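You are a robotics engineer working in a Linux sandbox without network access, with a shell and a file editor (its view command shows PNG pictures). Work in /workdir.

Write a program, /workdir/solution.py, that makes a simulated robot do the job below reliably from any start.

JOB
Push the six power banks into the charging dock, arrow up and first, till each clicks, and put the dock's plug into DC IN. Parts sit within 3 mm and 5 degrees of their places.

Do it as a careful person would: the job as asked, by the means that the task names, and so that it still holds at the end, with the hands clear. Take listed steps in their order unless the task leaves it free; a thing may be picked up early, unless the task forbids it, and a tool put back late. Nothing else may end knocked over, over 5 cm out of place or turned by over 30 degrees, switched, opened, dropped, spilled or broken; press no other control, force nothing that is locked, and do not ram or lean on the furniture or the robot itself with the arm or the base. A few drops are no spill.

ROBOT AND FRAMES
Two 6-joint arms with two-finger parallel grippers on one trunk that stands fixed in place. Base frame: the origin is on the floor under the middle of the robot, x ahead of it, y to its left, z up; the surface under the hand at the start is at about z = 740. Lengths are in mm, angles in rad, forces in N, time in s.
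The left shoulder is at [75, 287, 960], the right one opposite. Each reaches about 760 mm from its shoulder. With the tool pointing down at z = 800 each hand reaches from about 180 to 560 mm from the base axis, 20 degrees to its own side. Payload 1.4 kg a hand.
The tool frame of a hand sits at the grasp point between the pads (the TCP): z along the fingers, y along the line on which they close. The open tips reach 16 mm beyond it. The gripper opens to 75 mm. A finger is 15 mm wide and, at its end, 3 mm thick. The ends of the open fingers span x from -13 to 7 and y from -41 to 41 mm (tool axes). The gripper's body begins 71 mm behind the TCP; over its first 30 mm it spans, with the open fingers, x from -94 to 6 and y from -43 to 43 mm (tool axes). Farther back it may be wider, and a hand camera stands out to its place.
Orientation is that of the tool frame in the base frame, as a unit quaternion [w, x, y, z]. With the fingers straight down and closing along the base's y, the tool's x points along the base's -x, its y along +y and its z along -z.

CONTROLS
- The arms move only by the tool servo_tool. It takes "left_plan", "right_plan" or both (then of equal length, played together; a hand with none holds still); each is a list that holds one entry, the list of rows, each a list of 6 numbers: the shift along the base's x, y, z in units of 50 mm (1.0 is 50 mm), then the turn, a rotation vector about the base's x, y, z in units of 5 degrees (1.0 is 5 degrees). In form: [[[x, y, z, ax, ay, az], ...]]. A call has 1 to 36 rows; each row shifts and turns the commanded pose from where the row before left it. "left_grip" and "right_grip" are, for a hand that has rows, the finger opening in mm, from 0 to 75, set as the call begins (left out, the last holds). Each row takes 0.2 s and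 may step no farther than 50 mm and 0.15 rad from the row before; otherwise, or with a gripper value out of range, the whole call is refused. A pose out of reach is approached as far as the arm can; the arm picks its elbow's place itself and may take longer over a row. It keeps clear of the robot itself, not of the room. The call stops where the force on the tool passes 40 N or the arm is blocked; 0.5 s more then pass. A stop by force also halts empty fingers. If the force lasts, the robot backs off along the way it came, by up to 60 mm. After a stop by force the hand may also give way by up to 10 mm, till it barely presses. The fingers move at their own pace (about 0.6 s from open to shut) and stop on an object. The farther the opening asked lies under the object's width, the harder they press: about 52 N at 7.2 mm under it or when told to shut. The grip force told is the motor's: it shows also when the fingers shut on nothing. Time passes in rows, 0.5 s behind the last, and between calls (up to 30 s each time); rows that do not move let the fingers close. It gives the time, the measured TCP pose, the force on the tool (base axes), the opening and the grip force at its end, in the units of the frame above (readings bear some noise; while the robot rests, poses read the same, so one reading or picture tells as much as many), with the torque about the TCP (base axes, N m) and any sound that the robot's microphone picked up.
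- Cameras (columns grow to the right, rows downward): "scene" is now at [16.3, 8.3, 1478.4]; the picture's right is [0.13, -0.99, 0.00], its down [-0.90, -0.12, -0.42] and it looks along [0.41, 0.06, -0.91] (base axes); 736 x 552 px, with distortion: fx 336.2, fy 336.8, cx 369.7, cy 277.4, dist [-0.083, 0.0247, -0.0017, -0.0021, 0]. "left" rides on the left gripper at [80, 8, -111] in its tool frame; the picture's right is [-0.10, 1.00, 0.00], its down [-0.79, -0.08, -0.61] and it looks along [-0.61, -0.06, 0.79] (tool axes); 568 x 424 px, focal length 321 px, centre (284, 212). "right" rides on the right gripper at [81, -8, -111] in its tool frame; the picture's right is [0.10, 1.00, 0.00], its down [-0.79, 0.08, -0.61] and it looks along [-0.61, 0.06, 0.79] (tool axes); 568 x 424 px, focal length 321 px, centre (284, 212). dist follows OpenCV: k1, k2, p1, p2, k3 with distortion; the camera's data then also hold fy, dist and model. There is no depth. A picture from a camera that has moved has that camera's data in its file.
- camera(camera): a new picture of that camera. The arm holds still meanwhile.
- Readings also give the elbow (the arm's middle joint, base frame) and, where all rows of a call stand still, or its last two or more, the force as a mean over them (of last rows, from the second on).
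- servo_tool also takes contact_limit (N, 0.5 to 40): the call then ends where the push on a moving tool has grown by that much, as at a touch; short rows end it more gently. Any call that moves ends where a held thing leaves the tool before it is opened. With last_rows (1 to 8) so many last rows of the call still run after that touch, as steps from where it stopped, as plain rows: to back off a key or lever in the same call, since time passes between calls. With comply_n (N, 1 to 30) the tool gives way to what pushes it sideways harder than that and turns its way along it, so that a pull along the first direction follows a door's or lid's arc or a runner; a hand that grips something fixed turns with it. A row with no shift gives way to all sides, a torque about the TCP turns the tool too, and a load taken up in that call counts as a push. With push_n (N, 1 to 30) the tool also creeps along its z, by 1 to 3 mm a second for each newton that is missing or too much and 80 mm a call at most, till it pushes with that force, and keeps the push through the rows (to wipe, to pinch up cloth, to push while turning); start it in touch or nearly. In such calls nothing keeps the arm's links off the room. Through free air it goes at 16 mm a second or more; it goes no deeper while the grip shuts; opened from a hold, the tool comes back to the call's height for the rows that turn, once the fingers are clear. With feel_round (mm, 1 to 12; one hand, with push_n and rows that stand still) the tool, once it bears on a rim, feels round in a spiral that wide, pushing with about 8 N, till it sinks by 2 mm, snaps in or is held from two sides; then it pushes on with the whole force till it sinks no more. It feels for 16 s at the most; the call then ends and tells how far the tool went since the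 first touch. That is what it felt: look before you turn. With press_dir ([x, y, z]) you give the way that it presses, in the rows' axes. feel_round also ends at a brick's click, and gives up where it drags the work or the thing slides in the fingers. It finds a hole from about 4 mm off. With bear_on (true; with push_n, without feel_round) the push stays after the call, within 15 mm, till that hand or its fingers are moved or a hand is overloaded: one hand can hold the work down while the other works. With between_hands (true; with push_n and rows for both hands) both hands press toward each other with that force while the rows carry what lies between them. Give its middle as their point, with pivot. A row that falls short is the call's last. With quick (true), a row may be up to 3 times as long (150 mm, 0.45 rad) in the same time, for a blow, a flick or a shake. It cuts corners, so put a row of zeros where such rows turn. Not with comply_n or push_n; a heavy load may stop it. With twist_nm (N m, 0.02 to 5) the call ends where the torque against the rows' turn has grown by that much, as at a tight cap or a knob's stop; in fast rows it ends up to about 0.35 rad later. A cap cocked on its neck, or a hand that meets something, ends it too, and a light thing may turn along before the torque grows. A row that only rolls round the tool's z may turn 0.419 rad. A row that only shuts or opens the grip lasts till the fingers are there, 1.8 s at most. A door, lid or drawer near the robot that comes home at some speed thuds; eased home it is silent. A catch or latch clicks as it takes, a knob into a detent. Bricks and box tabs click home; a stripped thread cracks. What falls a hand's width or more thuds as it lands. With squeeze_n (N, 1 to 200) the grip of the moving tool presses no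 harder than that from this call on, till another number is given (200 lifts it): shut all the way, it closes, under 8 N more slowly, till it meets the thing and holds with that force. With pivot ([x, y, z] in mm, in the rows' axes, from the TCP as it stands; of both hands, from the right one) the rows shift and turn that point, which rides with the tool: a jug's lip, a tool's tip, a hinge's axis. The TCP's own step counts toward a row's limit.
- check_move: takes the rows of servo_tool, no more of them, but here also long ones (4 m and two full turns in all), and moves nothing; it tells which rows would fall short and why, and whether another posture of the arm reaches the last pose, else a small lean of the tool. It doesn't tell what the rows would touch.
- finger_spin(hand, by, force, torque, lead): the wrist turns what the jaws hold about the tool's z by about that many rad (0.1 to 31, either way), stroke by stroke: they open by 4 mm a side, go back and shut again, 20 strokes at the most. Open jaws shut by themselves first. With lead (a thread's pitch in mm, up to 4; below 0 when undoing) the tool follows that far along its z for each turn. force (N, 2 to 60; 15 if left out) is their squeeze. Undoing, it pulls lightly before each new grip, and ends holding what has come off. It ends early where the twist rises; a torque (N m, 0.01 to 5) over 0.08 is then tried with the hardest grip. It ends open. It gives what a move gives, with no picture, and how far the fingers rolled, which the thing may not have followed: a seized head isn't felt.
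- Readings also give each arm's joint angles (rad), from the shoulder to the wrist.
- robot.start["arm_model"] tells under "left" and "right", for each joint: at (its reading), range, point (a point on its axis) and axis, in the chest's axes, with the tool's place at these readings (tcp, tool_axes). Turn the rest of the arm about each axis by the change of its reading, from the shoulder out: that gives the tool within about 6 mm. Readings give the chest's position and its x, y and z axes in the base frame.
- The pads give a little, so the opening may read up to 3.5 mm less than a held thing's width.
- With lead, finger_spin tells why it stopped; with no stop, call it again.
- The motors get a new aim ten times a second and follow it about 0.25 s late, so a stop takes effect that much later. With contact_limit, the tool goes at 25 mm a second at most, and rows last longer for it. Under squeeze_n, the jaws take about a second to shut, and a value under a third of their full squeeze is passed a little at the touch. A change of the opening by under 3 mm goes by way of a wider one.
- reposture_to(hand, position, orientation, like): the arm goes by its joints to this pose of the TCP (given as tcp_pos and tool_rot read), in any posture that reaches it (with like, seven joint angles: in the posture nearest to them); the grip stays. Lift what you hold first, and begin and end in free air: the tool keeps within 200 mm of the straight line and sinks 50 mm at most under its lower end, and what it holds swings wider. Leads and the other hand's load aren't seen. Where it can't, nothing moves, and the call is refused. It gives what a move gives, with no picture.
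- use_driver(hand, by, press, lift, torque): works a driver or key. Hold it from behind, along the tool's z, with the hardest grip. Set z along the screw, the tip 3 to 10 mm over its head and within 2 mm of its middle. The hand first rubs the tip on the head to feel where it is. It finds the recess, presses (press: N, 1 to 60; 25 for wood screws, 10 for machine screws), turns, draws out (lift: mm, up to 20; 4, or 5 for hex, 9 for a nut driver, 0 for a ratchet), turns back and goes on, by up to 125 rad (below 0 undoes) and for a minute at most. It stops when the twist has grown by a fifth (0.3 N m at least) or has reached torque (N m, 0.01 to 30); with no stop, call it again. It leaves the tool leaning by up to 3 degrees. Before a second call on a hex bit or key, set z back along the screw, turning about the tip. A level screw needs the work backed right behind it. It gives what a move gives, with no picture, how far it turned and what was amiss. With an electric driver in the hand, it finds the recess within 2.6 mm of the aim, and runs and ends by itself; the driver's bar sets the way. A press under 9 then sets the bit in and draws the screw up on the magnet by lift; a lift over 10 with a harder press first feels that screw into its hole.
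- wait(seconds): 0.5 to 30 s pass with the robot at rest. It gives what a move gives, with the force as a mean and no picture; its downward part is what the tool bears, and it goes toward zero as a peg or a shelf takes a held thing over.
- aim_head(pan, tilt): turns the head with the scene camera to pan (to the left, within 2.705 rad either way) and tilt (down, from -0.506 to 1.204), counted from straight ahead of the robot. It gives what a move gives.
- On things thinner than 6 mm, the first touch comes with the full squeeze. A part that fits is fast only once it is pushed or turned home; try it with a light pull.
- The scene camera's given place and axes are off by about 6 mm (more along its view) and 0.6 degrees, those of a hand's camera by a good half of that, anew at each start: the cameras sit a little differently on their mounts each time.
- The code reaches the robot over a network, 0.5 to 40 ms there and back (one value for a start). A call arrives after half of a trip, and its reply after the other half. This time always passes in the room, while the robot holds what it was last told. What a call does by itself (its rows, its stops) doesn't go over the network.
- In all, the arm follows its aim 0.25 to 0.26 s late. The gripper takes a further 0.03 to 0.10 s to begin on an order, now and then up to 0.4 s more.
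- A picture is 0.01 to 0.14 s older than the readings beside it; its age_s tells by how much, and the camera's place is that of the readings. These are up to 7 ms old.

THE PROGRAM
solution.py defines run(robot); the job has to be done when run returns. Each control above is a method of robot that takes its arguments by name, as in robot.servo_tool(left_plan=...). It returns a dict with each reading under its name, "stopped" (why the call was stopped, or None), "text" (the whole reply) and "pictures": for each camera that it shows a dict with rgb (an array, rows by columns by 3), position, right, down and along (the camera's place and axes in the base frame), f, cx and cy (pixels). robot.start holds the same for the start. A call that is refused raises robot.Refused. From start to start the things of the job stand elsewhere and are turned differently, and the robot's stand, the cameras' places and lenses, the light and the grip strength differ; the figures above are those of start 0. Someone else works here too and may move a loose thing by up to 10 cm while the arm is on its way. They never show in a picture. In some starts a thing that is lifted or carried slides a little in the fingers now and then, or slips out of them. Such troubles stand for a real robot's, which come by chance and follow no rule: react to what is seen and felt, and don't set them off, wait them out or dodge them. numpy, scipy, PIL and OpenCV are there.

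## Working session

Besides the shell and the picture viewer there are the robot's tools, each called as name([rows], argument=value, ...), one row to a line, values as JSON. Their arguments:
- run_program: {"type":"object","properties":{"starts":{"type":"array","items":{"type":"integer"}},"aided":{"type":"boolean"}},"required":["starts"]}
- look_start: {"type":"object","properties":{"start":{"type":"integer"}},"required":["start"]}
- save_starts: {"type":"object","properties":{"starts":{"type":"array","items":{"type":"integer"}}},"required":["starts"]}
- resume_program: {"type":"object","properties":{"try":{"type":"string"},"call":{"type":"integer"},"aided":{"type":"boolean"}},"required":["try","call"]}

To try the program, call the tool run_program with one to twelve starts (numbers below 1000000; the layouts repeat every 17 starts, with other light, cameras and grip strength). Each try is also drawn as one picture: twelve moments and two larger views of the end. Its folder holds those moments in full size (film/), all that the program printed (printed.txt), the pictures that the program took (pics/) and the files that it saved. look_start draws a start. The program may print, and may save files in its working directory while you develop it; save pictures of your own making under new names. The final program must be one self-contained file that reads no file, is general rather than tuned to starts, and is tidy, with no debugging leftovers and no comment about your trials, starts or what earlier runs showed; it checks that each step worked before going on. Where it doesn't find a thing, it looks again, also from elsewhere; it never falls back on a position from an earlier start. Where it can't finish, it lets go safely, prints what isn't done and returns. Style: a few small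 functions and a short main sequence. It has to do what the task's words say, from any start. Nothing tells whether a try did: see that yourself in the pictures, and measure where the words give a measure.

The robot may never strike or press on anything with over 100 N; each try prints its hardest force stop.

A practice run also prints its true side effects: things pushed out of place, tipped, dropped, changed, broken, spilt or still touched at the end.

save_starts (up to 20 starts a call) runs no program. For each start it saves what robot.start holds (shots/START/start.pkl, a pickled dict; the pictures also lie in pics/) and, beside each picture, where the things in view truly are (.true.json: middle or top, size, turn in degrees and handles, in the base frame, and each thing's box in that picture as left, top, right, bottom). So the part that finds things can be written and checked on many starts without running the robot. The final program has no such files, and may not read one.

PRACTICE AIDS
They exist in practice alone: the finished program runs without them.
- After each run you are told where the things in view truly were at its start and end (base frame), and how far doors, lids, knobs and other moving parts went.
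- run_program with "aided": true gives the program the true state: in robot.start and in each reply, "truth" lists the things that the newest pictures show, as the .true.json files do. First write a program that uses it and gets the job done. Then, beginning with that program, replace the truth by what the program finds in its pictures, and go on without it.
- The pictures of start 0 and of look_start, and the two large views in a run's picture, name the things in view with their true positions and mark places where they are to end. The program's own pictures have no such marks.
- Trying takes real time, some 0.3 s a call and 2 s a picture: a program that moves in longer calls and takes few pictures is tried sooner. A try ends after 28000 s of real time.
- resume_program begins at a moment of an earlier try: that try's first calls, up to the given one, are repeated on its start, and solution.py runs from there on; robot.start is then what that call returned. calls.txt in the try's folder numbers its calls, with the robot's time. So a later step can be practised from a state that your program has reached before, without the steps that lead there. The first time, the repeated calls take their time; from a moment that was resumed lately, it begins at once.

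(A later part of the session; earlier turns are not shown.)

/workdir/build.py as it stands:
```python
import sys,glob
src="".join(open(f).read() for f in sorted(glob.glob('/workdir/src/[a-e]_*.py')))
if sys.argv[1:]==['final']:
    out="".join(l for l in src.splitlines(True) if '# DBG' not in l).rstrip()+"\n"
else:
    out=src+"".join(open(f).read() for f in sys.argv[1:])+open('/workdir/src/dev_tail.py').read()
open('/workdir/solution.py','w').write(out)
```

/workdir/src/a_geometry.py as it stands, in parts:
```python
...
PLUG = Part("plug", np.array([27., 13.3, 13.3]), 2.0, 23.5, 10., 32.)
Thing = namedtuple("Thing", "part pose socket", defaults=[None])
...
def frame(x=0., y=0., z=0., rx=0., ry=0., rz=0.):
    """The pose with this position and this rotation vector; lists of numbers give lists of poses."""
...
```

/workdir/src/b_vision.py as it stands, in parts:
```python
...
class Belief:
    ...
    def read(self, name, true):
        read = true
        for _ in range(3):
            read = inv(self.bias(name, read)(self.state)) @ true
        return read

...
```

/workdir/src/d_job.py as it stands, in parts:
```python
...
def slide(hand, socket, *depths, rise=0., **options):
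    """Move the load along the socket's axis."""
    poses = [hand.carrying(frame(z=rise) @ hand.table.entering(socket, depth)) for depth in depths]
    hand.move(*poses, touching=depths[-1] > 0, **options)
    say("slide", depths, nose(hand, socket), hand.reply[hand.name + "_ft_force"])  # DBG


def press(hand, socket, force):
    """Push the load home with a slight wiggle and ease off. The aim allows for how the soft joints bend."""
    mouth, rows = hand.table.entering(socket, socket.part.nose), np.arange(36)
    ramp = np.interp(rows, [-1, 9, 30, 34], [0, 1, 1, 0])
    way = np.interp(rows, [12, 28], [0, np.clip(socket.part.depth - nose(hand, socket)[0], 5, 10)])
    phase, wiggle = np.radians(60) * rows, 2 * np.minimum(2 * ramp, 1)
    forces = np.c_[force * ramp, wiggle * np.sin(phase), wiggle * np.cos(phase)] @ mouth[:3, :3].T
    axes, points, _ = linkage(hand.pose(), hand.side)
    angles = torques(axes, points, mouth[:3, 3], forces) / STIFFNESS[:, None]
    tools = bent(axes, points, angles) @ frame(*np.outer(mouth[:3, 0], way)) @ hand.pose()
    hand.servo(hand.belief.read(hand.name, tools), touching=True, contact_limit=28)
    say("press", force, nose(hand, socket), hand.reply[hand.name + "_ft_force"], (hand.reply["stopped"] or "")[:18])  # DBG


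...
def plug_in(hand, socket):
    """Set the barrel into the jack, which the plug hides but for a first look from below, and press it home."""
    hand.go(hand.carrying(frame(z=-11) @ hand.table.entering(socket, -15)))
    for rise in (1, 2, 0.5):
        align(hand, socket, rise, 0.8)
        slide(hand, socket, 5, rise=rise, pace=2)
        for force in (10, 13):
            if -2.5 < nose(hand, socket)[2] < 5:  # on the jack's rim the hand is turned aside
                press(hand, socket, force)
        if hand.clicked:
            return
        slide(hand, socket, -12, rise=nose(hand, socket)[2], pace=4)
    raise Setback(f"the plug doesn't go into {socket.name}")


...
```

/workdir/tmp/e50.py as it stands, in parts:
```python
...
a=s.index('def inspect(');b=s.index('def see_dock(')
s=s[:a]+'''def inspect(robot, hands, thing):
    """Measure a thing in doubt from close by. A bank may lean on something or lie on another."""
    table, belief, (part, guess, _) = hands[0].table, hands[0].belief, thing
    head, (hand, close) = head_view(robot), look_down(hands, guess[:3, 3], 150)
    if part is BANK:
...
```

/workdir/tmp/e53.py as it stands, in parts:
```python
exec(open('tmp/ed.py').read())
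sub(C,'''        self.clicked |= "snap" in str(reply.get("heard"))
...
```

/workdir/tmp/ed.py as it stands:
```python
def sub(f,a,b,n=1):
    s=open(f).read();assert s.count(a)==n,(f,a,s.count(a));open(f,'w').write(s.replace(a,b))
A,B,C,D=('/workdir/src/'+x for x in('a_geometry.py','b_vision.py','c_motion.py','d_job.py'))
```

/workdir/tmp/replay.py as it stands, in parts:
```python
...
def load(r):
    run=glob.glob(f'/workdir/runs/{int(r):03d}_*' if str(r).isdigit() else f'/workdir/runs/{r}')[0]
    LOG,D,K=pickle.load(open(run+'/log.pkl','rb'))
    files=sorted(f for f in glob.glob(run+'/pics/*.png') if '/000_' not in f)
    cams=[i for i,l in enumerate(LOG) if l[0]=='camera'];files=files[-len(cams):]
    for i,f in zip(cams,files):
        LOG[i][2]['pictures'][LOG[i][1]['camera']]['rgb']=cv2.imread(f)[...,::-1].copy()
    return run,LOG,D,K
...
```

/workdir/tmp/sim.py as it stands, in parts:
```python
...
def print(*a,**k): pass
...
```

```bash
cd /workdir && rm -rf tmp/src_bak9 && cp -r src tmp/src_bak9 && python - <<'E'
exec(open('tmp/ed.py').read())
sub(D,'''def press(hand, socket, force):
''','''def press(hand, socket, force, down=0.):
''')
sub(D,'''    forces = np.c_[force * ramp, wiggle * np.sin(phase), wiggle * np.cos(phase)] @ mouth[:3, :3].T
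''','''    forces = np.c_[force * ramp, wiggle * np.sin(phase), wiggle * np.cos(phase) - down * ramp] @ mouth[:3, :3].T
''')
sub(D,'''    """Set the barrel into the jack, which the plug hides but for a first look from below, and press it home."""
''','''    """Set the barrel into the jack, which the plug hides but for a first look from below, and press it home.

    The wrist gives under the push and tips the plug, so it is set on tipped the other way and borne down a little.
    """
    hand.load = Thing(PLUG, hand.load.pose @ frame(PLUG.nose, ry=3) @ frame(-PLUG.nose))
''')
sub(D,'''                press(hand, socket, force)
        if hand.clicked:
            return
        slide(hand, socket, -12''','''                press(hand, socket, force, down=0.15 * force)
        if hand.clicked:
            return
        slide(hand, socket, -12''')
E
python build.py && cat src/b_vision.py
```

```text
# ---------------------------------------------------------------- pictures

class View:
    """A picture, its camera as read, and maps of how bright and how orange it is."""

    def __init__(self, camera, picture, tool=None):
        self.camera, self.tool = camera, tool
        axes = np.c_[picture["right"], picture["down"], picture["along"]]
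        self.pose = frame(*picture["position"], *Rotation.from_matrix(axes).as_rotvec(degrees=True))
        self.matrix = np.array([[picture["f"], 0, picture["cx"]],
                                [0, picture.get("fy", picture["f"]), picture["cy"]], [0, 0, 1.]])
        self.dist = np.array(picture.get("dist", np.zeros(5)), float)
        rgb = picture["rgb"].astype(np.float32)
        grey = rgb.mean(2)
        plain = np.ptp(rgb, axis=2) < 0.35 * grey + 5
        neutral = np.median(rgb[plain & (grey >= np.percentile(grey[plain], 70))], axis=0)
        red, green, blue = cv2.split(rgb / neutral)
        self.grey = (red + green + blue) / 3
        self.chroma = red - blue
        self.orange = (red - blue) / (red + blue + 0.25)
        self.bright_orange = np.percentile(np.append(self.chroma[self.orange > 0.3], 0.8), 75)

    def project(self, points):
        """Pixels of points that are given in the camera's frame."""
        x, y = np.moveaxis(points[..., :2] / np.maximum(points[..., 2:], 1), -1, 0)
        k1, k2, p1, p2, k3 = self.dist
        r2 = np.minimum(x * x + y * y, 3)
        gain = 1 + r2 * (k1 + r2 * (k2 + r2 * k3))
        lens = np.stack([x * gain + 2 * p1 * x * y + p2 * (r2 + 2 * x * x),
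                         y * gain + 2 * p2 * x * y + p1 * (r2 + 2 * y * y)], -1)
        return lens * np.diag(self.matrix)[:2] + self.matrix[:2, 2]

    def on_level(self, pose, pixels, z):
        """Where pixels lie on the level z, for the camera at pose."""
        flat = cv2.undistortPoints(np.array(pixels, float).reshape(-1, 1, 2), self.matrix, self.dist)[:, 0]
        rays = np.c_[flat, np.ones(len(flat))] @ pose[:3, :3].T
        return pose[:3, 3] + rays * (z - pose[2, 3]) / np.minimum(rays[:, 2:], -0.05)

    def at(self, image, pose, points, outside=0.):
        """The image's values at points of a thing whose pose in the camera's frame is given."""
        return sample(image, self.project(put(pose, points)), outside)

    def cover(self, image, pose, size, value):
        """Paint a box, whose pose in the camera's frame is given, into the image."""
        corners = put(pose, SIGNS * size / 2)
        if corners[:, 2].min() > 10:
            cv2.fillConvexPoly(image, cv2.convexHull(np.rint(self.project(corners)).astype(np.int32)), value)


def sample(image, pixels, outside=0.):
    return map_coordinates(image, [pixels[..., 1], pixels[..., 0]], order=1, cval=outside)


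def summit(before, top, after):
    """Where a parabola through three neighbouring values peaks, counted from the middle one."""
    return 0.5 * (before - after) / np.minimum(before - 2 * top + after, -1e-9)


def locate(window, pattern, least):
    """How far from the window's middle the pattern lies, in columns and rows; None if it isn't there."""
    score = cv2.matchTemplate(window, pattern, cv2.TM_CCOEFF_NORMED)
    j, k = np.unravel_index(score.argmax(), score.shape)
    if not (0 < j < len(score) - 1 and 0 < k < len(score) - 1 and score[j, k] > least):
        return None
    under = window[j:j + pattern.shape[0], k:k + pattern.shape[1]]
    if under.min() < 0 or under.std() < 0.03:
        return None
    return np.array([k + summit(*score[j, k - 1:k + 2]), j + summit(*score[j - 1:j + 2, k])]) - len(score) // 2


# Points of a model, the picture directions in which they were measured, where they were seen and how
# exactly, and the weight of all that was sought.
Matches = namedtuple("Matches", "points normals pixels noise sought")


def point_matches(points, pixels, sought, noise):
    return Matches(np.repeat(np.reshape(points, (-1, 3)), 2, 0), np.tile(np.eye(2), (len(points), 1)),
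                   np.repeat(np.reshape(pixels, (-1, 2)), 2, 0), np.full(2 * len(points), noise),
                   2 * sought / noise ** 2)


def match_outline(view, pose, reach, corners, rounding, dark, upto=np.inf):
    """Find the outline of a convex thing, as far as x = upto, within reach pixels of where pose puts it."""
    placed = put(pose, corners)
    pixels = view.project(placed)
    ring = cv2.convexHull(pixels.astype(np.float32), returnPoints=False).ravel()
    points, normals = [], []
    for i, j in zip(ring, np.roll(ring, -1)):
        outward = unit(np.cross(placed[i], placed[j]))
        outward *= np.sign(outward @ (placed[i] - placed.mean(0)))
        count = int(np.clip(norm(pixels[i] - pixels[j]) / 4, 1, 14))
        points += list(np.linspace(placed[i], placed[j], count + 2)[1:-1] + rounding * outward)
        normals += [unit(outward[:2])] * count
    shown = put(inv(pose), points)[:, 0] < upto
    points, normals = np.array(points)[shown], np.array(normals)[shown]
    steps = np.arange(-reach - 3, reach + 3.1, 0.5)
    lines = view.project(points)[:, None] + steps[:, None] * normals[:, None]
    value = sample(-view.grey if dark else view.chroma, lines, np.nan)
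    drop = np.nan_to_num(value[:, 4:-8] - value[:, 8:-4])
    if dark:
        plausible = value[:, :-12] > 0.8 * value[:, 12:]
    else:
        orange = sample(view.orange, lines, np.nan)
        plausible = (orange[:, :-12] > 0.25) & (orange[:, 12:] < 0.2)
    score = drop * plausible * (1 - 0.5 * (steps[6:-6] / reach) ** 2)
    rows, best = np.arange(len(points)), score[:, 1:-1].argmax(1) + 1
    before, top, after = (drop[rows, best + k] for k in (-1, 0, 1))
    good = (score[rows, best] > 0.06) & (top >= before) & (top >= after)
    found = lines[rows, best + 6] + 0.5 * summit(before, top, after)[:, None] * normals
    sought = max(np.isfinite(value[:, len(steps) // 2]).sum(), 0.6 * len(points))
    return Matches(put(inv(pose), points)[good], normals[good], found[good], np.full(good.sum(), 0.8), sought / 0.64)


def match_part(part, depth=-99):
    corners, upto = SIGNS * (part.size / 2 - part.rounding), part.nose - depth - 2
    return lambda view, pose, reach: match_outline(view, pose, reach, corners, part.rounding, part is PLUG, upto)


def match_label(view, pose, reach):
    corners = SIGNS[::2] * LABEL_SIZE / 2 + DOCK_SIZE * [0.5, 0, 1]
    return match_outline(view, pose, reach, corners, 0, False)


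def match_fingertips(gap):
    def match(view, pose, reach):
        points, pixels = [], []
        for side in (1, -1):
            corners = [(x, side * (gap / 2 + y), z) for z, least, most, thick in FINGER[:3]
                       for x in (most, least) for y in (0, thick)]
            outline = view.project(put(pose, corners))
            pattern = np.full((36, 44), 255, np.uint8)
            hull = cv2.convexHull(((outline - outline[0] + (22, 8)) * 16).astype(np.int32))
            cv2.fillConvexPoly(pattern, hull, 0, cv2.LINE_AA, 4)
            window = cv2.getRectSubPix(view.grey, (44 + 2 * reach, 36 + 2 * reach), outline[0] + (-0.5, 9.5))
            found = locate(np.minimum(window, 0.75), pattern.astype(np.float32), 0.9)
            if found is not None:
                points.append(corners[0])
                pixels.append(outline[0] + found)
        return point_matches(points, pixels, 2, 0.7)
    return match


# A printed mark: its middle, the step on the thing for a step down its pattern (2 px a step), and a blur.
Mark = namedtuple("Mark", "place down pattern blur")


def mark(place, width, height, shade, down=(0, 0, -1), blur=0.1):
    steps = np.meshgrid(np.arange(-width, width + 1) / 2, np.arange(-height, height + 1) / 2)
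    return Mark(np.array(place), np.array(down), shade(*steps).astype(np.float32), blur)


def inside(d, soft=0.9):
    return (1 - np.tanh(d / soft)) / 2


def arrow_shade(right, down):
    head = inside(np.abs(right) - 0.83 * (15 + 2.5 * down), 1.5) * inside(down - 1.2, 0.6)
    stem = inside(np.abs(right) - 5.2) * inside(np.abs(down - 2.5) - 4, 0.6)
    return -np.maximum(head, stem)


def jack_shade(right, down):
    return inside(np.hypot(right, down) - 7.5) - 1.5 * inside(np.hypot(right, down) - 3.5)


# The jack and its rim, the slots' numbers and the ends of their strips; a bank's arrow and its port.
FACE_MARKS = [mark(JACK - [0.7, 0, 0], 14, 18, jack_shade),
              mark(JACK + [-0.7, 0, 7.5], 11, 7, lambda r, d: inside(np.hypot(r, d - 7.5) - 7.5))]
FACE_MARKS += [mark(slot + [-0.2, 33.5, 0], 12, 14, lambda r, d: np.exp(-(r / 3.2) ** 4 - (d / 4.6) ** 4), blur=2.)
               for slot in SLOTS]
FACE_MARKS += [mark(slot + [-0.3, end * 20.3, 14.9], 14, 8, lambda r, d: inside(np.abs(d - 1) - 1.4) * inside(-end * r))
               for slot in SLOTS for end in (1, -1)]
BANK_MARKS = [mark([30, 0, 9], 36, 14, arrow_shade, down=(-2.5, 0, 0)),
              mark([-52, 0, -2.2], 14, 6, lambda r, d: -inside(np.abs(r) - 4.1, 0.5) * inside(np.abs(d) - 1.3, 0.5))]


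def match_marks(view, pose, reach, marks):
    """Find marks within reach steps of where pose puts them."""
    points, pixels, slack = [], [], int(2 * reach)
    for place, down, pattern, blur in marks:
        rows, columns = np.array(pattern.shape) // 2 + slack
        axes = np.array([(0, -1, 0), down]) / 2
        steps = np.stack(np.meshgrid(np.arange(-columns, columns + 1), np.arange(-rows, rows + 1)), -1)
        patch = view.at(view.grey, pose, place + steps @ axes, -1)
        found = locate(cv2.GaussianBlur(patch, (0, 0), blur), pattern, 0.75)
        if found is not None:
            points.append(place)
            pixels.append(view.project(put(pose, place + found @ axes)))
    return point_matches(points, pixels, len(marks), 0.3)


def match_face(view, pose, reach):
    return match_marks(view, pose, reach, FACE_MARKS)


def match_close(part, depth=-99):
    """For a part close to the camera: a bank's marks lead the way to its outline."""
    def match(view, pose, reach):
        outline = match_part(part, depth)(view, pose, reach)
        if part is PLUG:
            return outline
        marks = match_marks(view, pose, reach, BANK_MARKS)
        if reach > 4 and len(marks.points) == 2 * len(BANK_MARKS):
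            return marks
        return Matches(*map(np.concatenate, zip(outline[:-1], marks[:-1])), outline.sought + marks.sought)
    return match


def top_pattern(part):
    """Points on a part as seen from above, and what a hidden one counts as: its body, then what must differ."""
    if part is BANK:
        body = np.vstack([grid(np.arange(-47, 12, 8), [-21, -7, 7, 21], [0]), grid([20, 33, 47], [-21, 21], [0])])
        arrow = np.vstack([grid([18, 24, 30, 36], [0], [0]), grid([30], [-7, 7], [0])])
        round_it = np.vstack([grid(np.arange(-45, 46, 15), [-33, 33], [0]), grid([-59, 59], [-20, 0, 20], [0])])
        return [(body, 0.5), (arrow, 0.5), (round_it, 0.5)]
    body = np.vstack([grid(np.arange(-12, 13, 4), [-4, 0, 4], [0]), grid([-24, -20, -16], [-1, 1], [0])])
    sides = [(grid(np.arange(-20, 17, 6), [y], [0]), 1.) for y in (13, -13)]
    return [(body, 0.), *sides, (grid([22, 26, 30], [-2, 0, 2], [0]), 0.)]


def colour_map(view, part):
    """How much each pixel has the part's colour, from 0 to 1. For the plug that is all but the bare table."""
    if part is BANK:
        return np.clip(2 * view.chroma / view.bright_orange - 0.7, 0, 1)
    return np.clip(np.maximum(-np.log(view.grey + 0.01), 4 * view.orange - 0.4), 0, 1)


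def ground_map(view, camera, part, near, hidden):
    """Cells of a level square round a point, and the colour map at each; not a number where it is hidden."""
    cell, image = 4 if part is BANK else 2, colour_map(view, part)
    shown = image.copy()
    view.cover(shown, inv(camera) @ ROBOT_BASE[0], ROBOT_BASE[1], np.nan)
    shown = np.where((image > 0.5) & (part is BANK), image, shown)
    for pose, size in hidden:
        view.cover(shown, inv(camera) @ pose, size + 6, np.nan)
    cells = grid(*(near[k] + cell * np.arange(-150, 151) for k in (0, 1)), [near[2]])
    return cells, view.at(shown, inv(camera), cells, np.nan).reshape(301, 301)


def spot_parts(cells, ground, part):
    """Rough poses of such parts that lie flat in a ground map, best first."""
    cell, known = norm(cells[1] - cells[0]), np.nan_to_num(ground)
    blobs = np.flatnonzero(cv2.blur(known, (7, 7)) - cv2.blur(known, (31, 31)) > 0.15)
    turns, scores = np.arange(0., 360, 6), []
    groups = [(points, np.nan_to_num(ground, nan=blank)) for points, blank in top_pattern(part)]
    for turn in turns:
        means = []
        for points, values in groups:
            steps = np.rint(put(frame(rz=turn), points) / cell).astype(int) @ (301, 1, 0)
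            means.append(values.take(blobs[:, None] + steps, mode="clip").mean(1))
        scores.append(means[0] - np.max(means[1:], axis=0))
    best, turn, poses = np.max(scores, axis=0), turns[np.argmax(scores, axis=0)], []
    while best.max(initial=0) > 0.5:
        k = best.argmax()
        poses.append(frame(*cells[blobs[k], :2], TABLE_Z + part.size[2] / 2, rz=turn[k]))
        best[(np.abs(put(inv(poses[-1]), cells[blobs])) < part.size / 2 + 22).all(1)] = 0
    return poses


def spot_patches(cells, ground):
    """Rough poses of patches in a ground map that could be a bank, or what shows of one."""
    solid = cv2.morphologyEx((ground > 0.6).astype(np.uint8), cv2.MORPH_OPEN, np.ones((3, 3)))
    count, labels = cv2.connectedComponents(solid)
    poses = []
    for patch in sorted((cells[labels.ravel() == k, :2] for k in range(1, count)), key=len, reverse=True):
        if 50 < len(patch) < 500:
            _, sides, angle = cv2.minAreaRect(patch.astype(np.float32))
            poses.append(frame(*patch.mean(0), TABLE_Z + BANK.size[2] / 2, rz=angle + 90 * (sides[1] > sides[0])))
    return poses


def search_bank(views, cameras, near):
    """The pose of a bank near a point, tilted or raised as it may be, that best fits its colours in all views."""
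    images = [cv2.GaussianBlur(colour_map(view, BANK), (0, 0), 1) for view in views]

    def fit(poses):
        total = 0
        for view, image, camera in zip(views, images, cameras):
            body, arrow, round_it = (view.at(image, inv(camera) @ poses, points + (0, 0, 9), blank).mean(1)
                                     for points, blank in top_pattern(BANK))
            total += body - (arrow + round_it) / 2
        return total

    x, y, z, roll, pitch, yaw = RANDOM.uniform((-45, -45, 9, -20, -35, 0), (45, 45, 40, 20, 35, 360), (30000, 6)).T
    poses = frame(near[0] + x, near[1] + y, TABLE_Z + z, rz=yaw) @ frame(rx=roll, ry=pitch)
    for scale in np.geomspace(5, 0.5, 14):
        poses = poses[fit(poses).argsort()[-int(20 * scale):]]
        poses = np.vstack([poses, poses.repeat(30, 0) @ frame(*RANDOM.normal(0, scale, (6, 30 * len(poses))))])
    return poses[fit(poses).argmax()]


def spot_dock(view):
    """The dock's rough pose, from the orange label on its top; None if that is not in view."""
    mask = (view.orange > 0.3) & (view.chroma > 0.6 * view.bright_orange)
    for contour in cv2.findContours(mask.astype(np.uint8), cv2.RETR_EXTERNAL, cv2.CHAIN_APPROX_NONE)[0]:
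        rim = view.on_level(view.pose, contour, TABLE_Z + DOCK_SIZE[2])[:, :2].astype(np.float32)
        (x, y), sides, angle = cv2.minAreaRect(rim)
        if (np.abs(sorted(sides) - LABEL_SIZE[:2]) < (15, 25)).all() and cv2.contourArea(rim) > 0.8 * np.prod(sides):
            away = np.degrees(np.arctan2(y, x))
            yaw = away + (angle + 90 * (sides[0] > sides[1]) - away + 90) % 180 - 90
            return frame(x, y, TABLE_Z, rz=yaw) @ frame(-DOCK_SIZE[0] / 2)
    return None


def search_dock(view, guess):
    """The dock's pose in the camera's frame that best fits its colours, some degrees round guess."""
    depth, width, height = DOCK_SIZE
    along = np.linspace(5 - width / 2, width / 2 - 5, 24)
    orange = cv2.GaussianBlur(np.clip(view.orange / 0.35, 0, 1), (0, 0), 2)
    dark = cv2.GaussianBlur(np.clip(1.6 - 2 * view.grey, 0, 1), (0, 0), 2)
    strips = np.vstack([slot + grid([0], np.linspace(-18, 18, 10), [13.9]) for slot in SLOTS])
    terms = [(1., orange, grid(np.linspace(14, depth - 14, 5), along * 0.93, [height])), (1., orange, strips),
             (0.7, dark, grid([4, depth - 4], along, [height])), (1., dark, grid([0], along, [5, 17, 58, 108])),
             (-0.5, dark, grid([-8], along, [0]))]

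    def best(poses):
        return poses[sum(w * view.at(image, poses, points).mean(1) for w, image, points in terms).argmax()]

    turns = grid(np.arange(-10, 11), np.arange(-10, 11), np.arange(-9, 10, 3))
    pose = best(frame(0, 0, 0, *turns.T) @ guess)
    middle = frame(30, 0, 80)
    for scale in (4, 3, 2, 2, 1.5, 1, 1, 0.5):
        tries = np.r_[np.zeros((1, 6)), RANDOM.normal(size=(150, 6)) * scale * [1, 1, 1, 0.4, 0.4, 0.4]]
        pose = best(pose @ middle @ frame(*tries.T) @ inv(middle))
    return pose


# ---------------------------------------------------------------- what is believed

def solve(errors, mean, cov, x, noise, tolerance):
    """Robust Gauss-Newton under a normal prior; returns the estimate, its covariance and the errors."""
    prior = inv(cov)
    for scale in np.geomspace(tolerance, 0.5, 5):
        error = errors(x)
        slope = (errors(x[:, None] + 1e-4 * np.eye(len(x))) - error).T / 1e-4
        weighted = slope.T / (noise ** 2 * (1 + (error / scale) ** 2))
        after = inv(weighted @ slope + prior)
        x = x - after @ (weighted @ error + prior @ (x - mean))
    return x, after, errors(x)


Sight = namedtuple("Sight", "pose share state cov")


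class Belief:
    """The dock's pose and how far the joints and cameras truly lie from their readings.

    Every picture refines it. An arm has fixed joint offsets, a sag under its weight and a small
    stray part that is forgotten as it moves on.
    """
    DOCK, MOUNT = slice(0, 6), {"scene": slice(6, 12), "left": slice(12, 18), "right": slice(18, 24)}
    OFFSET = {"left": slice(24, 30), "right": slice(30, 36)}
    SAG = {"left": slice(36, 42), "right": slice(42, 48)}
    STRAY = {"left": slice(48, 54), "right": slice(54, 60)}
    STRAY_SIZE = np.array([0.1, 0.1, 0.15, 0.3, 0.25, 0.25])

    def __init__(self):
        self.first_dock, self.state = None, np.zeros(60)
        self.cov = np.diag(np.r_[25, 25, 4, 0.05, 0.05, 2, 6, 6, 10, 0.6, 0.6, 0.6,
                                 [3, 3, 5, 0.35, 0.35, 0.35] * 2, [1.2, 1.2, 1.2, 3, 2, 3] * 2,
                                 [0.01, 0.3, 0.4, 1.2, 1, 0.3] * 2, self.STRAY_SIZE, self.STRAY_SIZE] ** 2)

    def dock(self, state=None):
        return self.first_dock @ frame(*(self.state if state is None else state)[self.DOCK])

    def bias(self, name, tool):
        """A function of the state: what turns this arm's read poses near tool into true ones."""
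        axes, points, _ = linkage(tool, SIDES[name])
        weight = tool[..., :3, :] @ (-44, 0, -110, 1)
        levers = torques(axes, points, weight, -UP / 100)

        def bias(state):
            offsets, sags = state[self.OFFSET[name]] + state[self.STRAY[name]], state[self.SAG[name]]
            return bent(axes, points, [offset + sag * lever for offset, sag, lever in zip(offsets, sags, levers)])
        return bias

    def true(self, name, read):
        return self.bias(name, read)(self.state) @ read

    def read(self, name, true):
        read = true
        for _ in range(3):
            read = inv(self.bias(name, read)(self.state)) @ true
        return read

    def camera(self, view):
        """A function of the state: the camera's true pose for this view."""
        bias = self.bias(view.camera, view.tool) if view.camera in SIDES else lambda state: np.eye(4)
        return lambda state: bias(state) @ view.pose @ frame(*state[self.MOUNT[view.camera]])

    def moved(self, name, way):
        keep, stray = 0.8 * np.exp(-way / 150), self.STRAY[name]
        self.state[stray] *= keep
        self.cov[stray] *= keep
        self.cov[:, stray] *= keep
        self.cov[stray, stray] += np.diag((1 - keep ** 2) * self.STRAY_SIZE ** 2)

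    def sight(self, view, place, match, reaches, spread=(0.01,) * 6, hint=None):
        """Fit a thing, expected at place(state) give or take spread, to a view.

        The result holds its pose in the frame of place, the share of its features that fit and the
        belief that would follow. hint is a pose in the camera's frame from which to start.
        """
        camera = self.camera(view)
        x = mean = np.r_[self.state, np.zeros(6)]
        cov = block_diag(self.cov, np.diag(np.square(spread)))

        def seen(x):
            return inv(camera(x)) @ place(x) @ frame(*x[-6:])

        if hint is not None:
            x = solve(lambda x: twist(inv(hint) @ seen(x)) / 10, mean, cov, x, 0.1, 10)[0]
        for reach in reaches:
            m = match(view, seen(x), reach)
            if len(m.points) < 4:
                return Sight(np.eye(4), 0., self.state, self.cov)
            x, after, error = solve(lambda x: dot(view.project(put(seen(x), m.points)) - m.pixels, m.normals),
                                    mean, cov, x, m.noise, reach)
        DEBUG.append(dict(view=view, m=m, error=error, seen=seen(x), jump=twist(inv(seen(mean)) @ seen(x)), kind=match.__qualname__))  # DBG
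        return Sight(frame(*x[-6:]), (np.abs(error) < 1) @ m.noise ** -2 / m.sought, x[:-6], after[:-6, :-6])

    def adopt(self, sight, least):
        """Take over what a sight taught if enough of it fitted."""
        if sight.share >= least:
            self.state, self.cov = sight.state, sight.cov
        return sight.share >= least
```

run_program(starts=[223,224,225,226,227,228,229,230,231,232,238,239], aided=true)

```text
start 223: the program ran to its end; ended at 482 s after 178 calls; force stops 0; side effects: none; picture: runs/035_start223/film.png
truly, at the start (base frame, mm): rental power bank middle [516.0, 50.0, 749.0], turned -83.0 degrees; rental power bank middle [515.0, 234.0, 749.0], turned -134.0 degrees; rental power bank middle [336.0, 47.0, 749.0], turned -59.0 degrees; rental power bank middle [359.0, 215.0, 749.0], turned -85.0 degrees; rental power bank middle [366.0, -108.0, 749.0], turned 14.0 degrees; rental power bank middle [377.0, -302.0, 749.0], turned -179.0 degrees; dock plug middle [457.0, -386.0, 747.0], turned -87.0 degrees; dock cord middle [513.0, -501.0, 743.0]
truly, at the end (base frame, mm): rental power bank middle [521.0, -50.0, 774.0], turned -90.0 degrees; rental power bank middle [521.0, -128.0, 822.0], turned -90.0 degrees; rental power bank middle [521.0, -50.0, 822.0], turned -90.0 degrees; rental power bank middle [521.0, -206.0, 822.0], turned -90.0 degrees; rental power bank middle [521.0, -206.0, 774.0], turned -90.0 degrees; rental power bank middle [521.0, -128.0, 774.0], turned -90.0 degrees; dock plug middle [496.0, -272.0, 798.0], turned -90.0 degrees
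All six power banks and the plug have clicked home.
[('bank', 90, [765.0, 783.0]), ('bank', 90, [812.0, 832.0]), ('bank', 90, [812.0, 832.0]), ('bank', 90, [813.0, 831.0]), ('bank', 90, [765.0, 783.0]), ('bank', 90, [765.0, 783.0]), ('plug', 90, [791.0, 805.0])]

start 224: the program ran to its end; ended at 641 s after 271 calls; force stops 0; side effects: none; picture: runs/035_start224/film.png
truly, at the start (base frame, mm): rental power bank middle [421.0, 156.0, 749.0], turned -96.0 degrees; rental power bank middle [451.0, 267.0, 749.0], turned -101.0 degrees; rental power bank middle [317.0, 73.0, 749.0], turned -85.0 degrees; rental power bank middle [231.0, 210.0, 749.0], turned -75.0 degrees; rental power bank middle [311.0, -90.0, 749.0], turned -33.0 degrees; rental power bank middle [316.0, -239.0, 749.0], turned -174.0 degrees; dock plug middle [412.0, -346.0, 747.0], turned -95.0 degrees; dock leaflet middle [623.0, -14.0, 873.0], turned -91.0 degrees; dock cord middle [426.0, -447.0, 743.0]
truly, at the end (base frame, mm): rental power bank middle [421.0, 0.0, 822.0], turned -90.0 degrees; rental power bank middle [421.0, -78.0, 822.0], turned -90.0 degrees; rental power bank middle [421.0, 0.0, 774.0], turned -90.0 degrees; rental power bank middle [421.0, -156.0, 822.0], turned -90.0 degrees; rental power bank middle [421.0, -78.0, 774.0], turned -90.0 degrees; rental power bank middle [421.0, -156.0, 774.0], turned -90.0 degrees; dock plug middle [396.0, -222.0, 798.0], turned -89.0 degrees; dock cord middle [435.0, -381.0, 753.0]
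All six power banks and the plug have clicked home.
[('bank', 90, [813.0, 831.0]), ('bank', 90, [813.0, 831.0]), ('bank', 90, [765.0, 783.0]), ('bank', 90, [813.0, 831.0]), ('bank', 90, [764.0, 784.0]), ('bank', 90, [765.0, 783.0]), ('plug', 88, [791.0, 806.0])]

start 225: the program ran to its end; ended at 713 s after 277 calls; force stops 0; side effects: none; picture: runs/035_start225/film.png
truly, at the start (base frame, mm): rental power bank middle [524.0, 91.0, 749.0], turned -100.0 degrees; rental power bank middle [519.0, 241.0, 749.0], turned -107.0 degrees; rental power bank middle [361.0, -25.0, 749.0], turned -83.0 degrees; rental power bank middle [296.0, 176.0, 749.0], turned -95.0 degrees; rental power bank middle [272.0, -136.0, 749.0], turned -6.0 degrees; rental power bank middle [396.0, -145.0, 749.0], turned -175.0 degrees; dock plug middle [472.0, -395.0, 747.0], turned -94.0 degrees; dock cord middle [478.0, -496.0, 743.0]
truly, at the end (base frame, mm): rental power bank middle [471.0, -206.0, 774.0], turned -90.0 degrees; rental power bank middle [471.0, -50.0, 822.0], turned -90.0 degrees; rental power bank middle [471.0, -128.0, 774.0], turned -90.0 degrees; rental power bank middle [471.0, -206.0, 822.0], turned -90.0 degrees; rental power bank middle [471.0, -128.0, 822.0], turned -90.0 degrees; rental power bank middle [471.0, -50.0, 774.0], turned -90.0 degrees; dock plug middle [446.0, -272.0, 798.0], turned -89.0 degrees; dock cord middle [485.0, -432.0, 752.0]
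advance: the power bank has left the fingers
advance: the power bank does not lie as it seemed to
All six power banks and the plug have clicked home.
[('bank', 90, [765.0, 783.0]), ('bank', 90, [813.0, 831.0]), ('bank', 90, [765.0, 783.0]), ('bank', 90, [813.0, 831.0]), ('bank', 90, [813.0, 831.0]), ('bank', 90, [765.0, 783.0]), ('plug', 90, [791.0, 805.0])]

start 226: the program ran to its end; ended at 639 s after 254 calls; force stops 0; side effects: none; picture: runs/035_start226/film.png
truly, at the start (base frame, mm): rental power bank middle [424.0, 58.0, 749.0], turned -71.0 degrees; rental power bank middle [406.0, 191.0, 749.0], turned -91.0 degrees; rental power bank middle [275.0, -7.0, 749.0], turned -82.0 degrees; rental power bank middle [240.0, 171.0, 749.0], turned -115.0 degrees; rental power bank middle [223.0, -129.0, 749.0], turned 11.0 degrees; rental power bank middle [244.0, -322.0, 749.0], turned 154.0 degrees; dock plug middle [422.0, -384.0, 747.0], turned -92.0 degrees; dock cord middle [428.0, -493.0, 743.0]
truly, at the end (base frame, mm): rental power bank middle [421.0, -50.0, 774.0], turned -90.0 degrees; rental power bank middle [421.0, -128.0, 774.0], turned -90.0 degrees; rental power bank middle [421.0, -206.0, 774.0], turned -90.0 degrees; rental power bank middle [421.0, -206.0, 822.0], turned -90.0 degrees; rental power bank middle [421.0, -128.0, 822.0], turned -90.0 degrees; rental power bank middle [421.0, -50.0, 822.0], turned -90.0 degrees; dock plug middle [396.0, -272.0, 798.0], turned -91.0 degrees; dock cord middle [435.0, -432.0, 752.0]
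advance: the power bank has left the fingers
All six power banks and the plug have clicked home.
[('bank', 90, [765.0, 783.0]), ('bank', 90, [765.0, 783.0]), ('bank', 90, [765.0, 783.0]), ('bank', 90, [813.0, 831.0]), ('bank', 90, [813.0, 831.0]), ('bank', 90, [813.0, 831.0]), ('plug', 90, [791.0, 805.0])]

start 227: the program ran to its end; ended at 503 s after 200 calls; force stops 0; side effects: none; picture: runs/035_start227/film.png
truly, at the start (base frame, mm): rental power bank middle [569.0, 288.0, 749.0], turned -101.0 degrees; rental power bank middle [534.0, 412.0, 749.0], turned -107.0 degrees; rental power bank middle [330.0, 241.0, 749.0], turned -55.0 degrees; rental power bank middle [382.0, 375.0, 749.0], turned -90.0 degrees; rental power bank middle [375.0, 95.0, 749.0], turned -24.0 degrees; rental power bank middle [392.0, -78.0, 749.0], turned -157.0 degrees; dock plug middle [466.0, -215.0, 747.0], turned -92.0 degrees; dock cord middle [514.0, -309.0, 743.0]
truly, at the end (base frame, mm): rental power bank middle [521.0, 150.0, 774.0], turned -90.0 degrees; rental power bank middle [521.0, 72.0, 822.0], turned -90.0 degrees; rental power bank middle [521.0, -6.0, 822.0], turned -90.0 degrees; rental power bank middle [521.0, 150.0, 822.0], turned -90.0 degrees; rental power bank middle [521.0, -6.0, 774.0], turned -90.0 degrees; rental power bank middle [521.0, 72.0, 774.0], turned -90.0 degrees; dock plug middle [496.0, -72.0, 798.0], turned -90.0 degrees
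advance: the power bank does not lie as it seemed to
All six power banks and the plug have clicked home.
[('bank', 90, [765.0, 783.0]), ('bank', 90, [812.0, 832.0]), ('bank', 90, [813.0, 831.0]), ('bank', 90, [813.0, 831.0]), ('bank', 90, [765.0, 783.0]), ('bank', 90, [765.0, 783.0]), ('plug', 90, [791.0, 805.0])]

start 228: the program ran to its end; ended at 510 s after 205 calls; force stops 0; side effects: none; picture: runs/035_start228/film.png
truly, at the start (base frame, mm): rental power bank middle [543.0, 132.0, 749.0], turned -54.0 degrees; rental power bank middle [614.0, 242.0, 749.0], turned -111.0 degrees; rental power bank middle [388.0, 77.0, 749.0], turned -50.0 degrees; rental power bank middle [398.0, 256.0, 749.0], turned -83.0 degrees; rental power bank middle [399.0, -64.0, 749.0], turned -26.0 degrees; rental power bank middle [403.0, -203.0, 749.0], turned -166.0 degrees; dock plug middle [512.0, -332.0, 747.0], turned -97.0 degrees; dock cord middle [526.0, -440.0, 743.0]
truly, at the end (base frame, mm): rental power bank middle [521.0, 0.0, 774.0], turned -90.0 degrees; rental power bank middle [521.0, -78.0, 822.0], turned -90.0 degrees; rental power bank middle [521.0, 0.0, 822.0], turned -90.0 degrees; rental power bank middle [521.0, -156.0, 822.0], turned -90.0 degrees; rental power bank middle [521.0, -78.0, 774.0], turned -90.0 degrees; rental power bank middle [521.0, -156.0, 774.0], turned -90.0 degrees; dock plug middle [496.0, -222.0, 798.0], turned -90.0 degrees
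advance: the power bank has left the fingers
All six power banks and the plug have clicked home.
[('bank', 90, [765.0, 783.0]), ('bank', 90, [812.0, 832.0]), ('bank', 90, [813.0, 831.0]), ('bank', 90, [813.0, 831.0]), ('bank', 90, [765.0, 783.0]), ('bank', 90, [765.0, 783.0]), ('plug', 90, [791.0, 805.0])]

start 229: the program ran to its end; ended at 751 s after 295 calls; force stops 0; side effects: none; picture: runs/035_start229/film.png
truly, at the start (base frame, mm): rental power bank middle [523.0, 188.0, 749.0], turned -116.0 degrees; rental power bank middle [519.0, 295.0, 749.0], turned -76.0 degrees; rental power bank middle [220.0, 112.0, 749.0], turned -70.0 degrees; rental power bank middle [365.0, 361.0, 749.0], turned -100.0 degrees; rental power bank middle [299.0, -16.0, 749.0], turned 22.0 degrees; rental power bank middle [368.0, -215.0, 749.0], turned -142.0 degrees; dock plug middle [419.0, -312.0, 747.0], turned -88.0 degrees; dock cord middle [427.0, -403.0, 743.0]
truly, at the end (base frame, mm): rental power bank middle [421.0, -106.0, 774.0], turned -90.0 degrees; rental power bank middle [421.0, 50.0, 822.0], turned -90.0 degrees; rental power bank middle [421.0, -106.0, 822.0], turned -90.0 degrees; rental power bank middle [421.0, -28.0, 822.0], turned -90.0 degrees; rental power bank middle [421.0, -28.0, 774.0], turned -90.0 degrees; rental power bank middle [421.0, 50.0, 774.0], turned -90.0 degrees; dock plug middle [396.0, -172.0, 798.0], turned -90.0 degrees; dock cord middle [436.0, -326.0, 751.0]
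advance: the power bank has left the fingers
advance: the power bank has left the fingers
All six power banks and the plug have clicked home.
[('bank', 90, [765.0, 783.0]), ('bank', 90, [813.0, 831.0]), ('bank', 90, [813.0, 831.0]), ('bank', 90, [813.0, 831.0]), ('bank', 90, [765.0, 783.0]), ('bank', 90, [765.0, 783.0]), ('plug', 91, [791.0, 805.0])]

start 230: the program ran to its end; ended at 787 s after 298 calls; force stops 0; side effects: none; picture: runs/035_start230/film.png
truly, at the start (base frame, mm): rental power bank middle [448.0, 142.0, 749.0], turned -89.0 degrees; rental power bank middle [493.0, 283.0, 749.0], turned -96.0 degrees; rental power bank middle [227.0, 87.0, 749.0], turned -73.0 degrees; rental power bank middle [363.0, 298.0, 749.0], turned -71.0 degrees; rental power bank middle [327.0, -150.0, 749.0], turned -8.0 degrees; rental power bank middle [237.0, -174.0, 749.0], turned -164.0 degrees; dock plug middle [429.0, -382.0, 747.0], turned -87.0 degrees; dock cord middle [429.0, -461.0, 743.0]
truly, at the end (base frame, mm): rental power bank middle [421.0, -78.0, 774.0], turned -90.0 degrees; rental power bank middle [421.0, -156.0, 774.0], turned -90.0 degrees; rental power bank middle [421.0, -156.0, 822.0], turned -90.0 degrees; rental power bank middle [421.0, 0.0, 822.0], turned -90.0 degrees; rental power bank middle [421.0, 0.0, 774.0], turned -90.0 degrees; rental power bank middle [421.0, -78.0, 822.0], turned -90.0 degrees; dock plug middle [396.0, -222.0, 798.0], turned -90.0 degrees; dock cord middle [436.0, -377.0, 751.0]
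advance: the power bank has left the fingers
advance: the power bank does not lie as it seemed to
advance: the power bank has left the fingers
All six power banks and the plug have clicked home.
[('bank', 90, [764.0, 784.0]), ('bank', 90, [765.0, 783.0]), ('bank', 90, [813.0, 831.0]), ('bank', 90, [813.0, 831.0]), ('bank', 90, [765.0, 783.0]), ('bank', 90, [813.0, 831.0]), ('plug', 91, [790.0, 805.0])]

start 231: the program ran to its end; ended at 570 s after 225 calls; force stops 0; side effects: none; picture: runs/035_start231/film.png
truly, at the start (base frame, mm): rental power bank middle [494.0, 261.0, 749.0], turned -98.0 degrees; rental power bank middle [587.0, 355.0, 749.0], turned -112.0 degrees; rental power bank middle [368.0, 166.0, 749.0], turned -63.0 degrees; rental power bank middle [318.0, 325.0, 749.0], turned -81.0 degrees; rental power bank middle [382.0, -87.0, 749.0], turned -18.0 degrees; rental power bank middle [275.0, -46.0, 749.0], turned -147.0 degrees; dock plug middle [462.0, -261.0, 747.0], turned -93.0 degrees; dock cord middle [475.0, -352.0, 743.0]
truly, at the end (base frame, mm): rental power bank middle [471.0, 100.0, 822.0], turned -90.0 degrees; rental power bank middle [471.0, -56.0, 774.0], turned -90.0 degrees; rental power bank middle [471.0, 22.0, 774.0], turned -90.0 degrees; rental power bank middle [471.0, -56.0, 822.0], turned -90.0 degrees; rental power bank middle [471.0, 100.0, 774.0], turned -90.0 degrees; rental power bank middle [471.0, 22.0, 822.0], turned -90.0 degrees; dock plug middle [446.0, -122.0, 798.0], turned -90.0 degrees
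advance: the power bank has left the fingers
All six power banks and the plug have clicked home.
[('bank', 90, [813.0, 831.0]), ('bank', 90, [765.0, 783.0]), ('bank', 90, [765.0, 783.0]), ('bank', 90, [813.0, 831.0]), ('bank', 90, [765.0, 783.0]), ('bank', 90, [813.0, 831.0]), ('plug', 91, [790.0, 805.0])]

start 232: the program ran to its end; ended at 639 s after 228 calls; force stops 0; side effects: none; picture: runs/035_start232/film.png
truly, at the start (base frame, mm): rental power bank middle [538.0, 130.0, 749.0], turned -120.0 degrees; rental power bank middle [591.0, 255.0, 749.0], turned -115.0 degrees; rental power bank middle [285.0, 61.0, 749.0], turned -82.0 degrees; rental power bank middle [394.0, 272.0, 749.0], turned -130.0 degrees; rental power bank middle [363.0, -92.0, 749.0], turned -5.0 degrees; rental power bank middle [309.0, -294.0, 749.0], turned -172.0 degrees; dock plug middle [466.0, -394.0, 747.0], turned -97.0 degrees; dock cord middle [476.0, -462.0, 743.0]
truly, at the end (base frame, mm): rental power bank middle [471.0, 0.0, 774.0], turned -90.0 degrees; rental power bank middle [471.0, -78.0, 822.0], turned -90.0 degrees; rental power bank middle [471.0, -156.0, 822.0], turned -90.0 degrees; rental power bank middle [471.0, 0.0, 822.0], turned -90.0 degrees; rental power bank middle [471.0, -78.0, 774.0], turned -90.0 degrees; rental power bank middle [471.0, -156.0, 774.0], turned -90.0 degrees; dock plug middle [446.0, -222.0, 798.0], turned -90.0 degrees
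advance: the power bank does not lie as it seemed to
All six power banks and the plug have clicked home.
[('bank', 90, [765.0, 783.0]), ('bank', 90, [813.0, 831.0]), ('bank', 90, [813.0, 831.0]), ('bank', 90, [813.0, 831.0]), ('bank', 90, [765.0, 783.0]), ('bank', 90, [765.0, 783.0]), ('plug', 90, [791.0, 805.0])]

start 238: the program ran to its end; ended at 681 s after 266 calls; force stops 0; side effects: none; picture: runs/035_start238/film.png
truly, at the start (base frame, mm): rental power bank middle [438.0, 203.0, 749.0], turned -77.0 degrees; rental power bank middle [498.0, 333.0, 749.0], turned -100.0 degrees; rental power bank middle [277.0, 131.0, 749.0], turned -50.0 degrees; rental power bank middle [327.0, 329.0, 749.0], turned -119.0 degrees; rental power bank middle [212.0, -15.0, 749.0], turned -13.0 degrees; rental power bank middle [344.0, -48.0, 749.0], turned -169.0 degrees; dock plug middle [365.0, -269.0, 747.0], turned -89.0 degrees; dock cord middle [415.0, -390.0, 743.0]; dock leaflet middle [654.0, -19.0, 873.0], turned -81.0 degrees
truly, at the end (base frame, mm): rental power bank middle [421.0, -28.0, 774.0], turned -90.0 degrees; rental power bank middle [421.0, 50.0, 822.0], turned -90.0 degrees; rental power bank middle [421.0, -28.0, 822.0], turned -90.0 degrees; rental power bank middle [421.0, -106.0, 774.0], turned -90.0 degrees; rental power bank middle [421.0, -106.0, 822.0], turned -90.0 degrees; rental power bank middle [421.0, 50.0, 774.0], turned -90.0 degrees; dock plug middle [396.0, -172.0, 798.0], turned -90.0 degrees; dock cord middle [434.0, -333.0, 752.0]
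advance: the power bank has left the fingers
All six power banks and the plug have clicked home.
[('bank', 90, [765.0, 783.0]), ('bank', 90, [813.0, 831.0]), ('bank', 90, [813.0, 831.0]), ('bank', 90, [765.0, 783.0]), ('bank', 90, [813.0, 831.0]), ('bank', 90, [765.0, 783.0]), ('plug', 90, [791.0, 805.0])]

start 239: the program ran to its end; ended at 542 s after 220 calls; force stops 0; side effects: none; picture: runs/035_start239/film.png
truly, at the start (base frame, mm): rental power bank middle [393.0, 520.0, 749.0], turned -19.0 degrees; rental power bank middle [291.0, 556.0, 749.0], turned -41.0 degrees; rental power bank middle [348.0, 308.0, 749.0], turned -35.0 degrees; rental power bank middle [292.0, 435.0, 749.0], turned -47.0 degrees; rental power bank middle [541.0, 160.0, 749.0], turned 35.0 degrees; rental power bank middle [502.0, 61.0, 749.0], turned -109.0 degrees; dock plug middle [657.0, 108.0, 747.0], turned -49.0 degrees
truly, at the end (base frame, mm): rental power bank middle [494.0, 313.0, 774.0], turned -45.0 degrees; rental power bank middle [494.0, 313.0, 822.0], turned -45.0 degrees; rental power bank middle [439.0, 368.0, 774.0], turned -45.0 degrees; rental power bank middle [549.0, 258.0, 822.0], turned -45.0 degrees; rental power bank middle [439.0, 368.0, 822.0], turned -45.0 degrees; rental power bank middle [549.0, 258.0, 774.0], turned -45.0 degrees; dock plug middle [578.0, 193.0, 798.0], turned -44.0 degrees
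advance: the left arm falls short of its way
All six power banks and the plug have clicked home.
[('bank', 90, [765.0, 783.0]), ('bank', 90, [813.0, 831.0]), ('bank', 90, [765.0, 783.0]), ('bank', 90, [813.0, 831.0]), ('bank', 90, [813.0, 831.0]), ('bank', 90, [765.0, 783.0]), ('plug', 89, [791.0, 806.0])]
```

```bash
cd /workdir && rm -rf tmp/src_bak10 && cp -r src tmp/src_bak10 && python build.py final && wc -l solution.py && awk 'length>120' solution.py; grep -n "DBG\|say(\|DEBUG\|traceback\|pickle\|open(" solution.py; python -m pyflakes solution.py 2>&1 | head; python - <<'E'
import ast,re,collections
src=open('/workdir/solution.py').read()
t=ast.parse(src)
names=collections.Counter(re.findall(r'[A-Za-z_]\w*',src))
for n in ast.walk(t):
    if isinstance(n,(ast.FunctionDef,ast.ClassDef)) and names[n.name]<2: print('unused def',n.name)
for n in t.body:
    if isinstance(n,ast.Assign):
        for x in ast.walk(n.targets[0]):
            if isinstance(x,ast.Name) and names[x.id]<2: print('unused const',x.id)
for f in ast.walk(t):
    if isinstance(f,ast.FunctionDef):
        st={x.id for x in ast.walk(f) if isinstance(x,ast.Name) and isinstance(x.ctx,ast.Store)}|{a.arg for a in f.args.args}
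        ld={x.id for x in ast.walk(f) if isinstance(x,ast.Name) and isinstance(x.ctx,ast.Load)}
        u=st-ld-{'_','self'}
        if u: print(f.name,u)
        L=f.end_lineno-f.lineno+1
        if L>28: print('long',f.name,L)
E
```

```text
1453 solution.py
python3.13: No module named pyflakes
unused def run
long match_outline 30
long route 44
```

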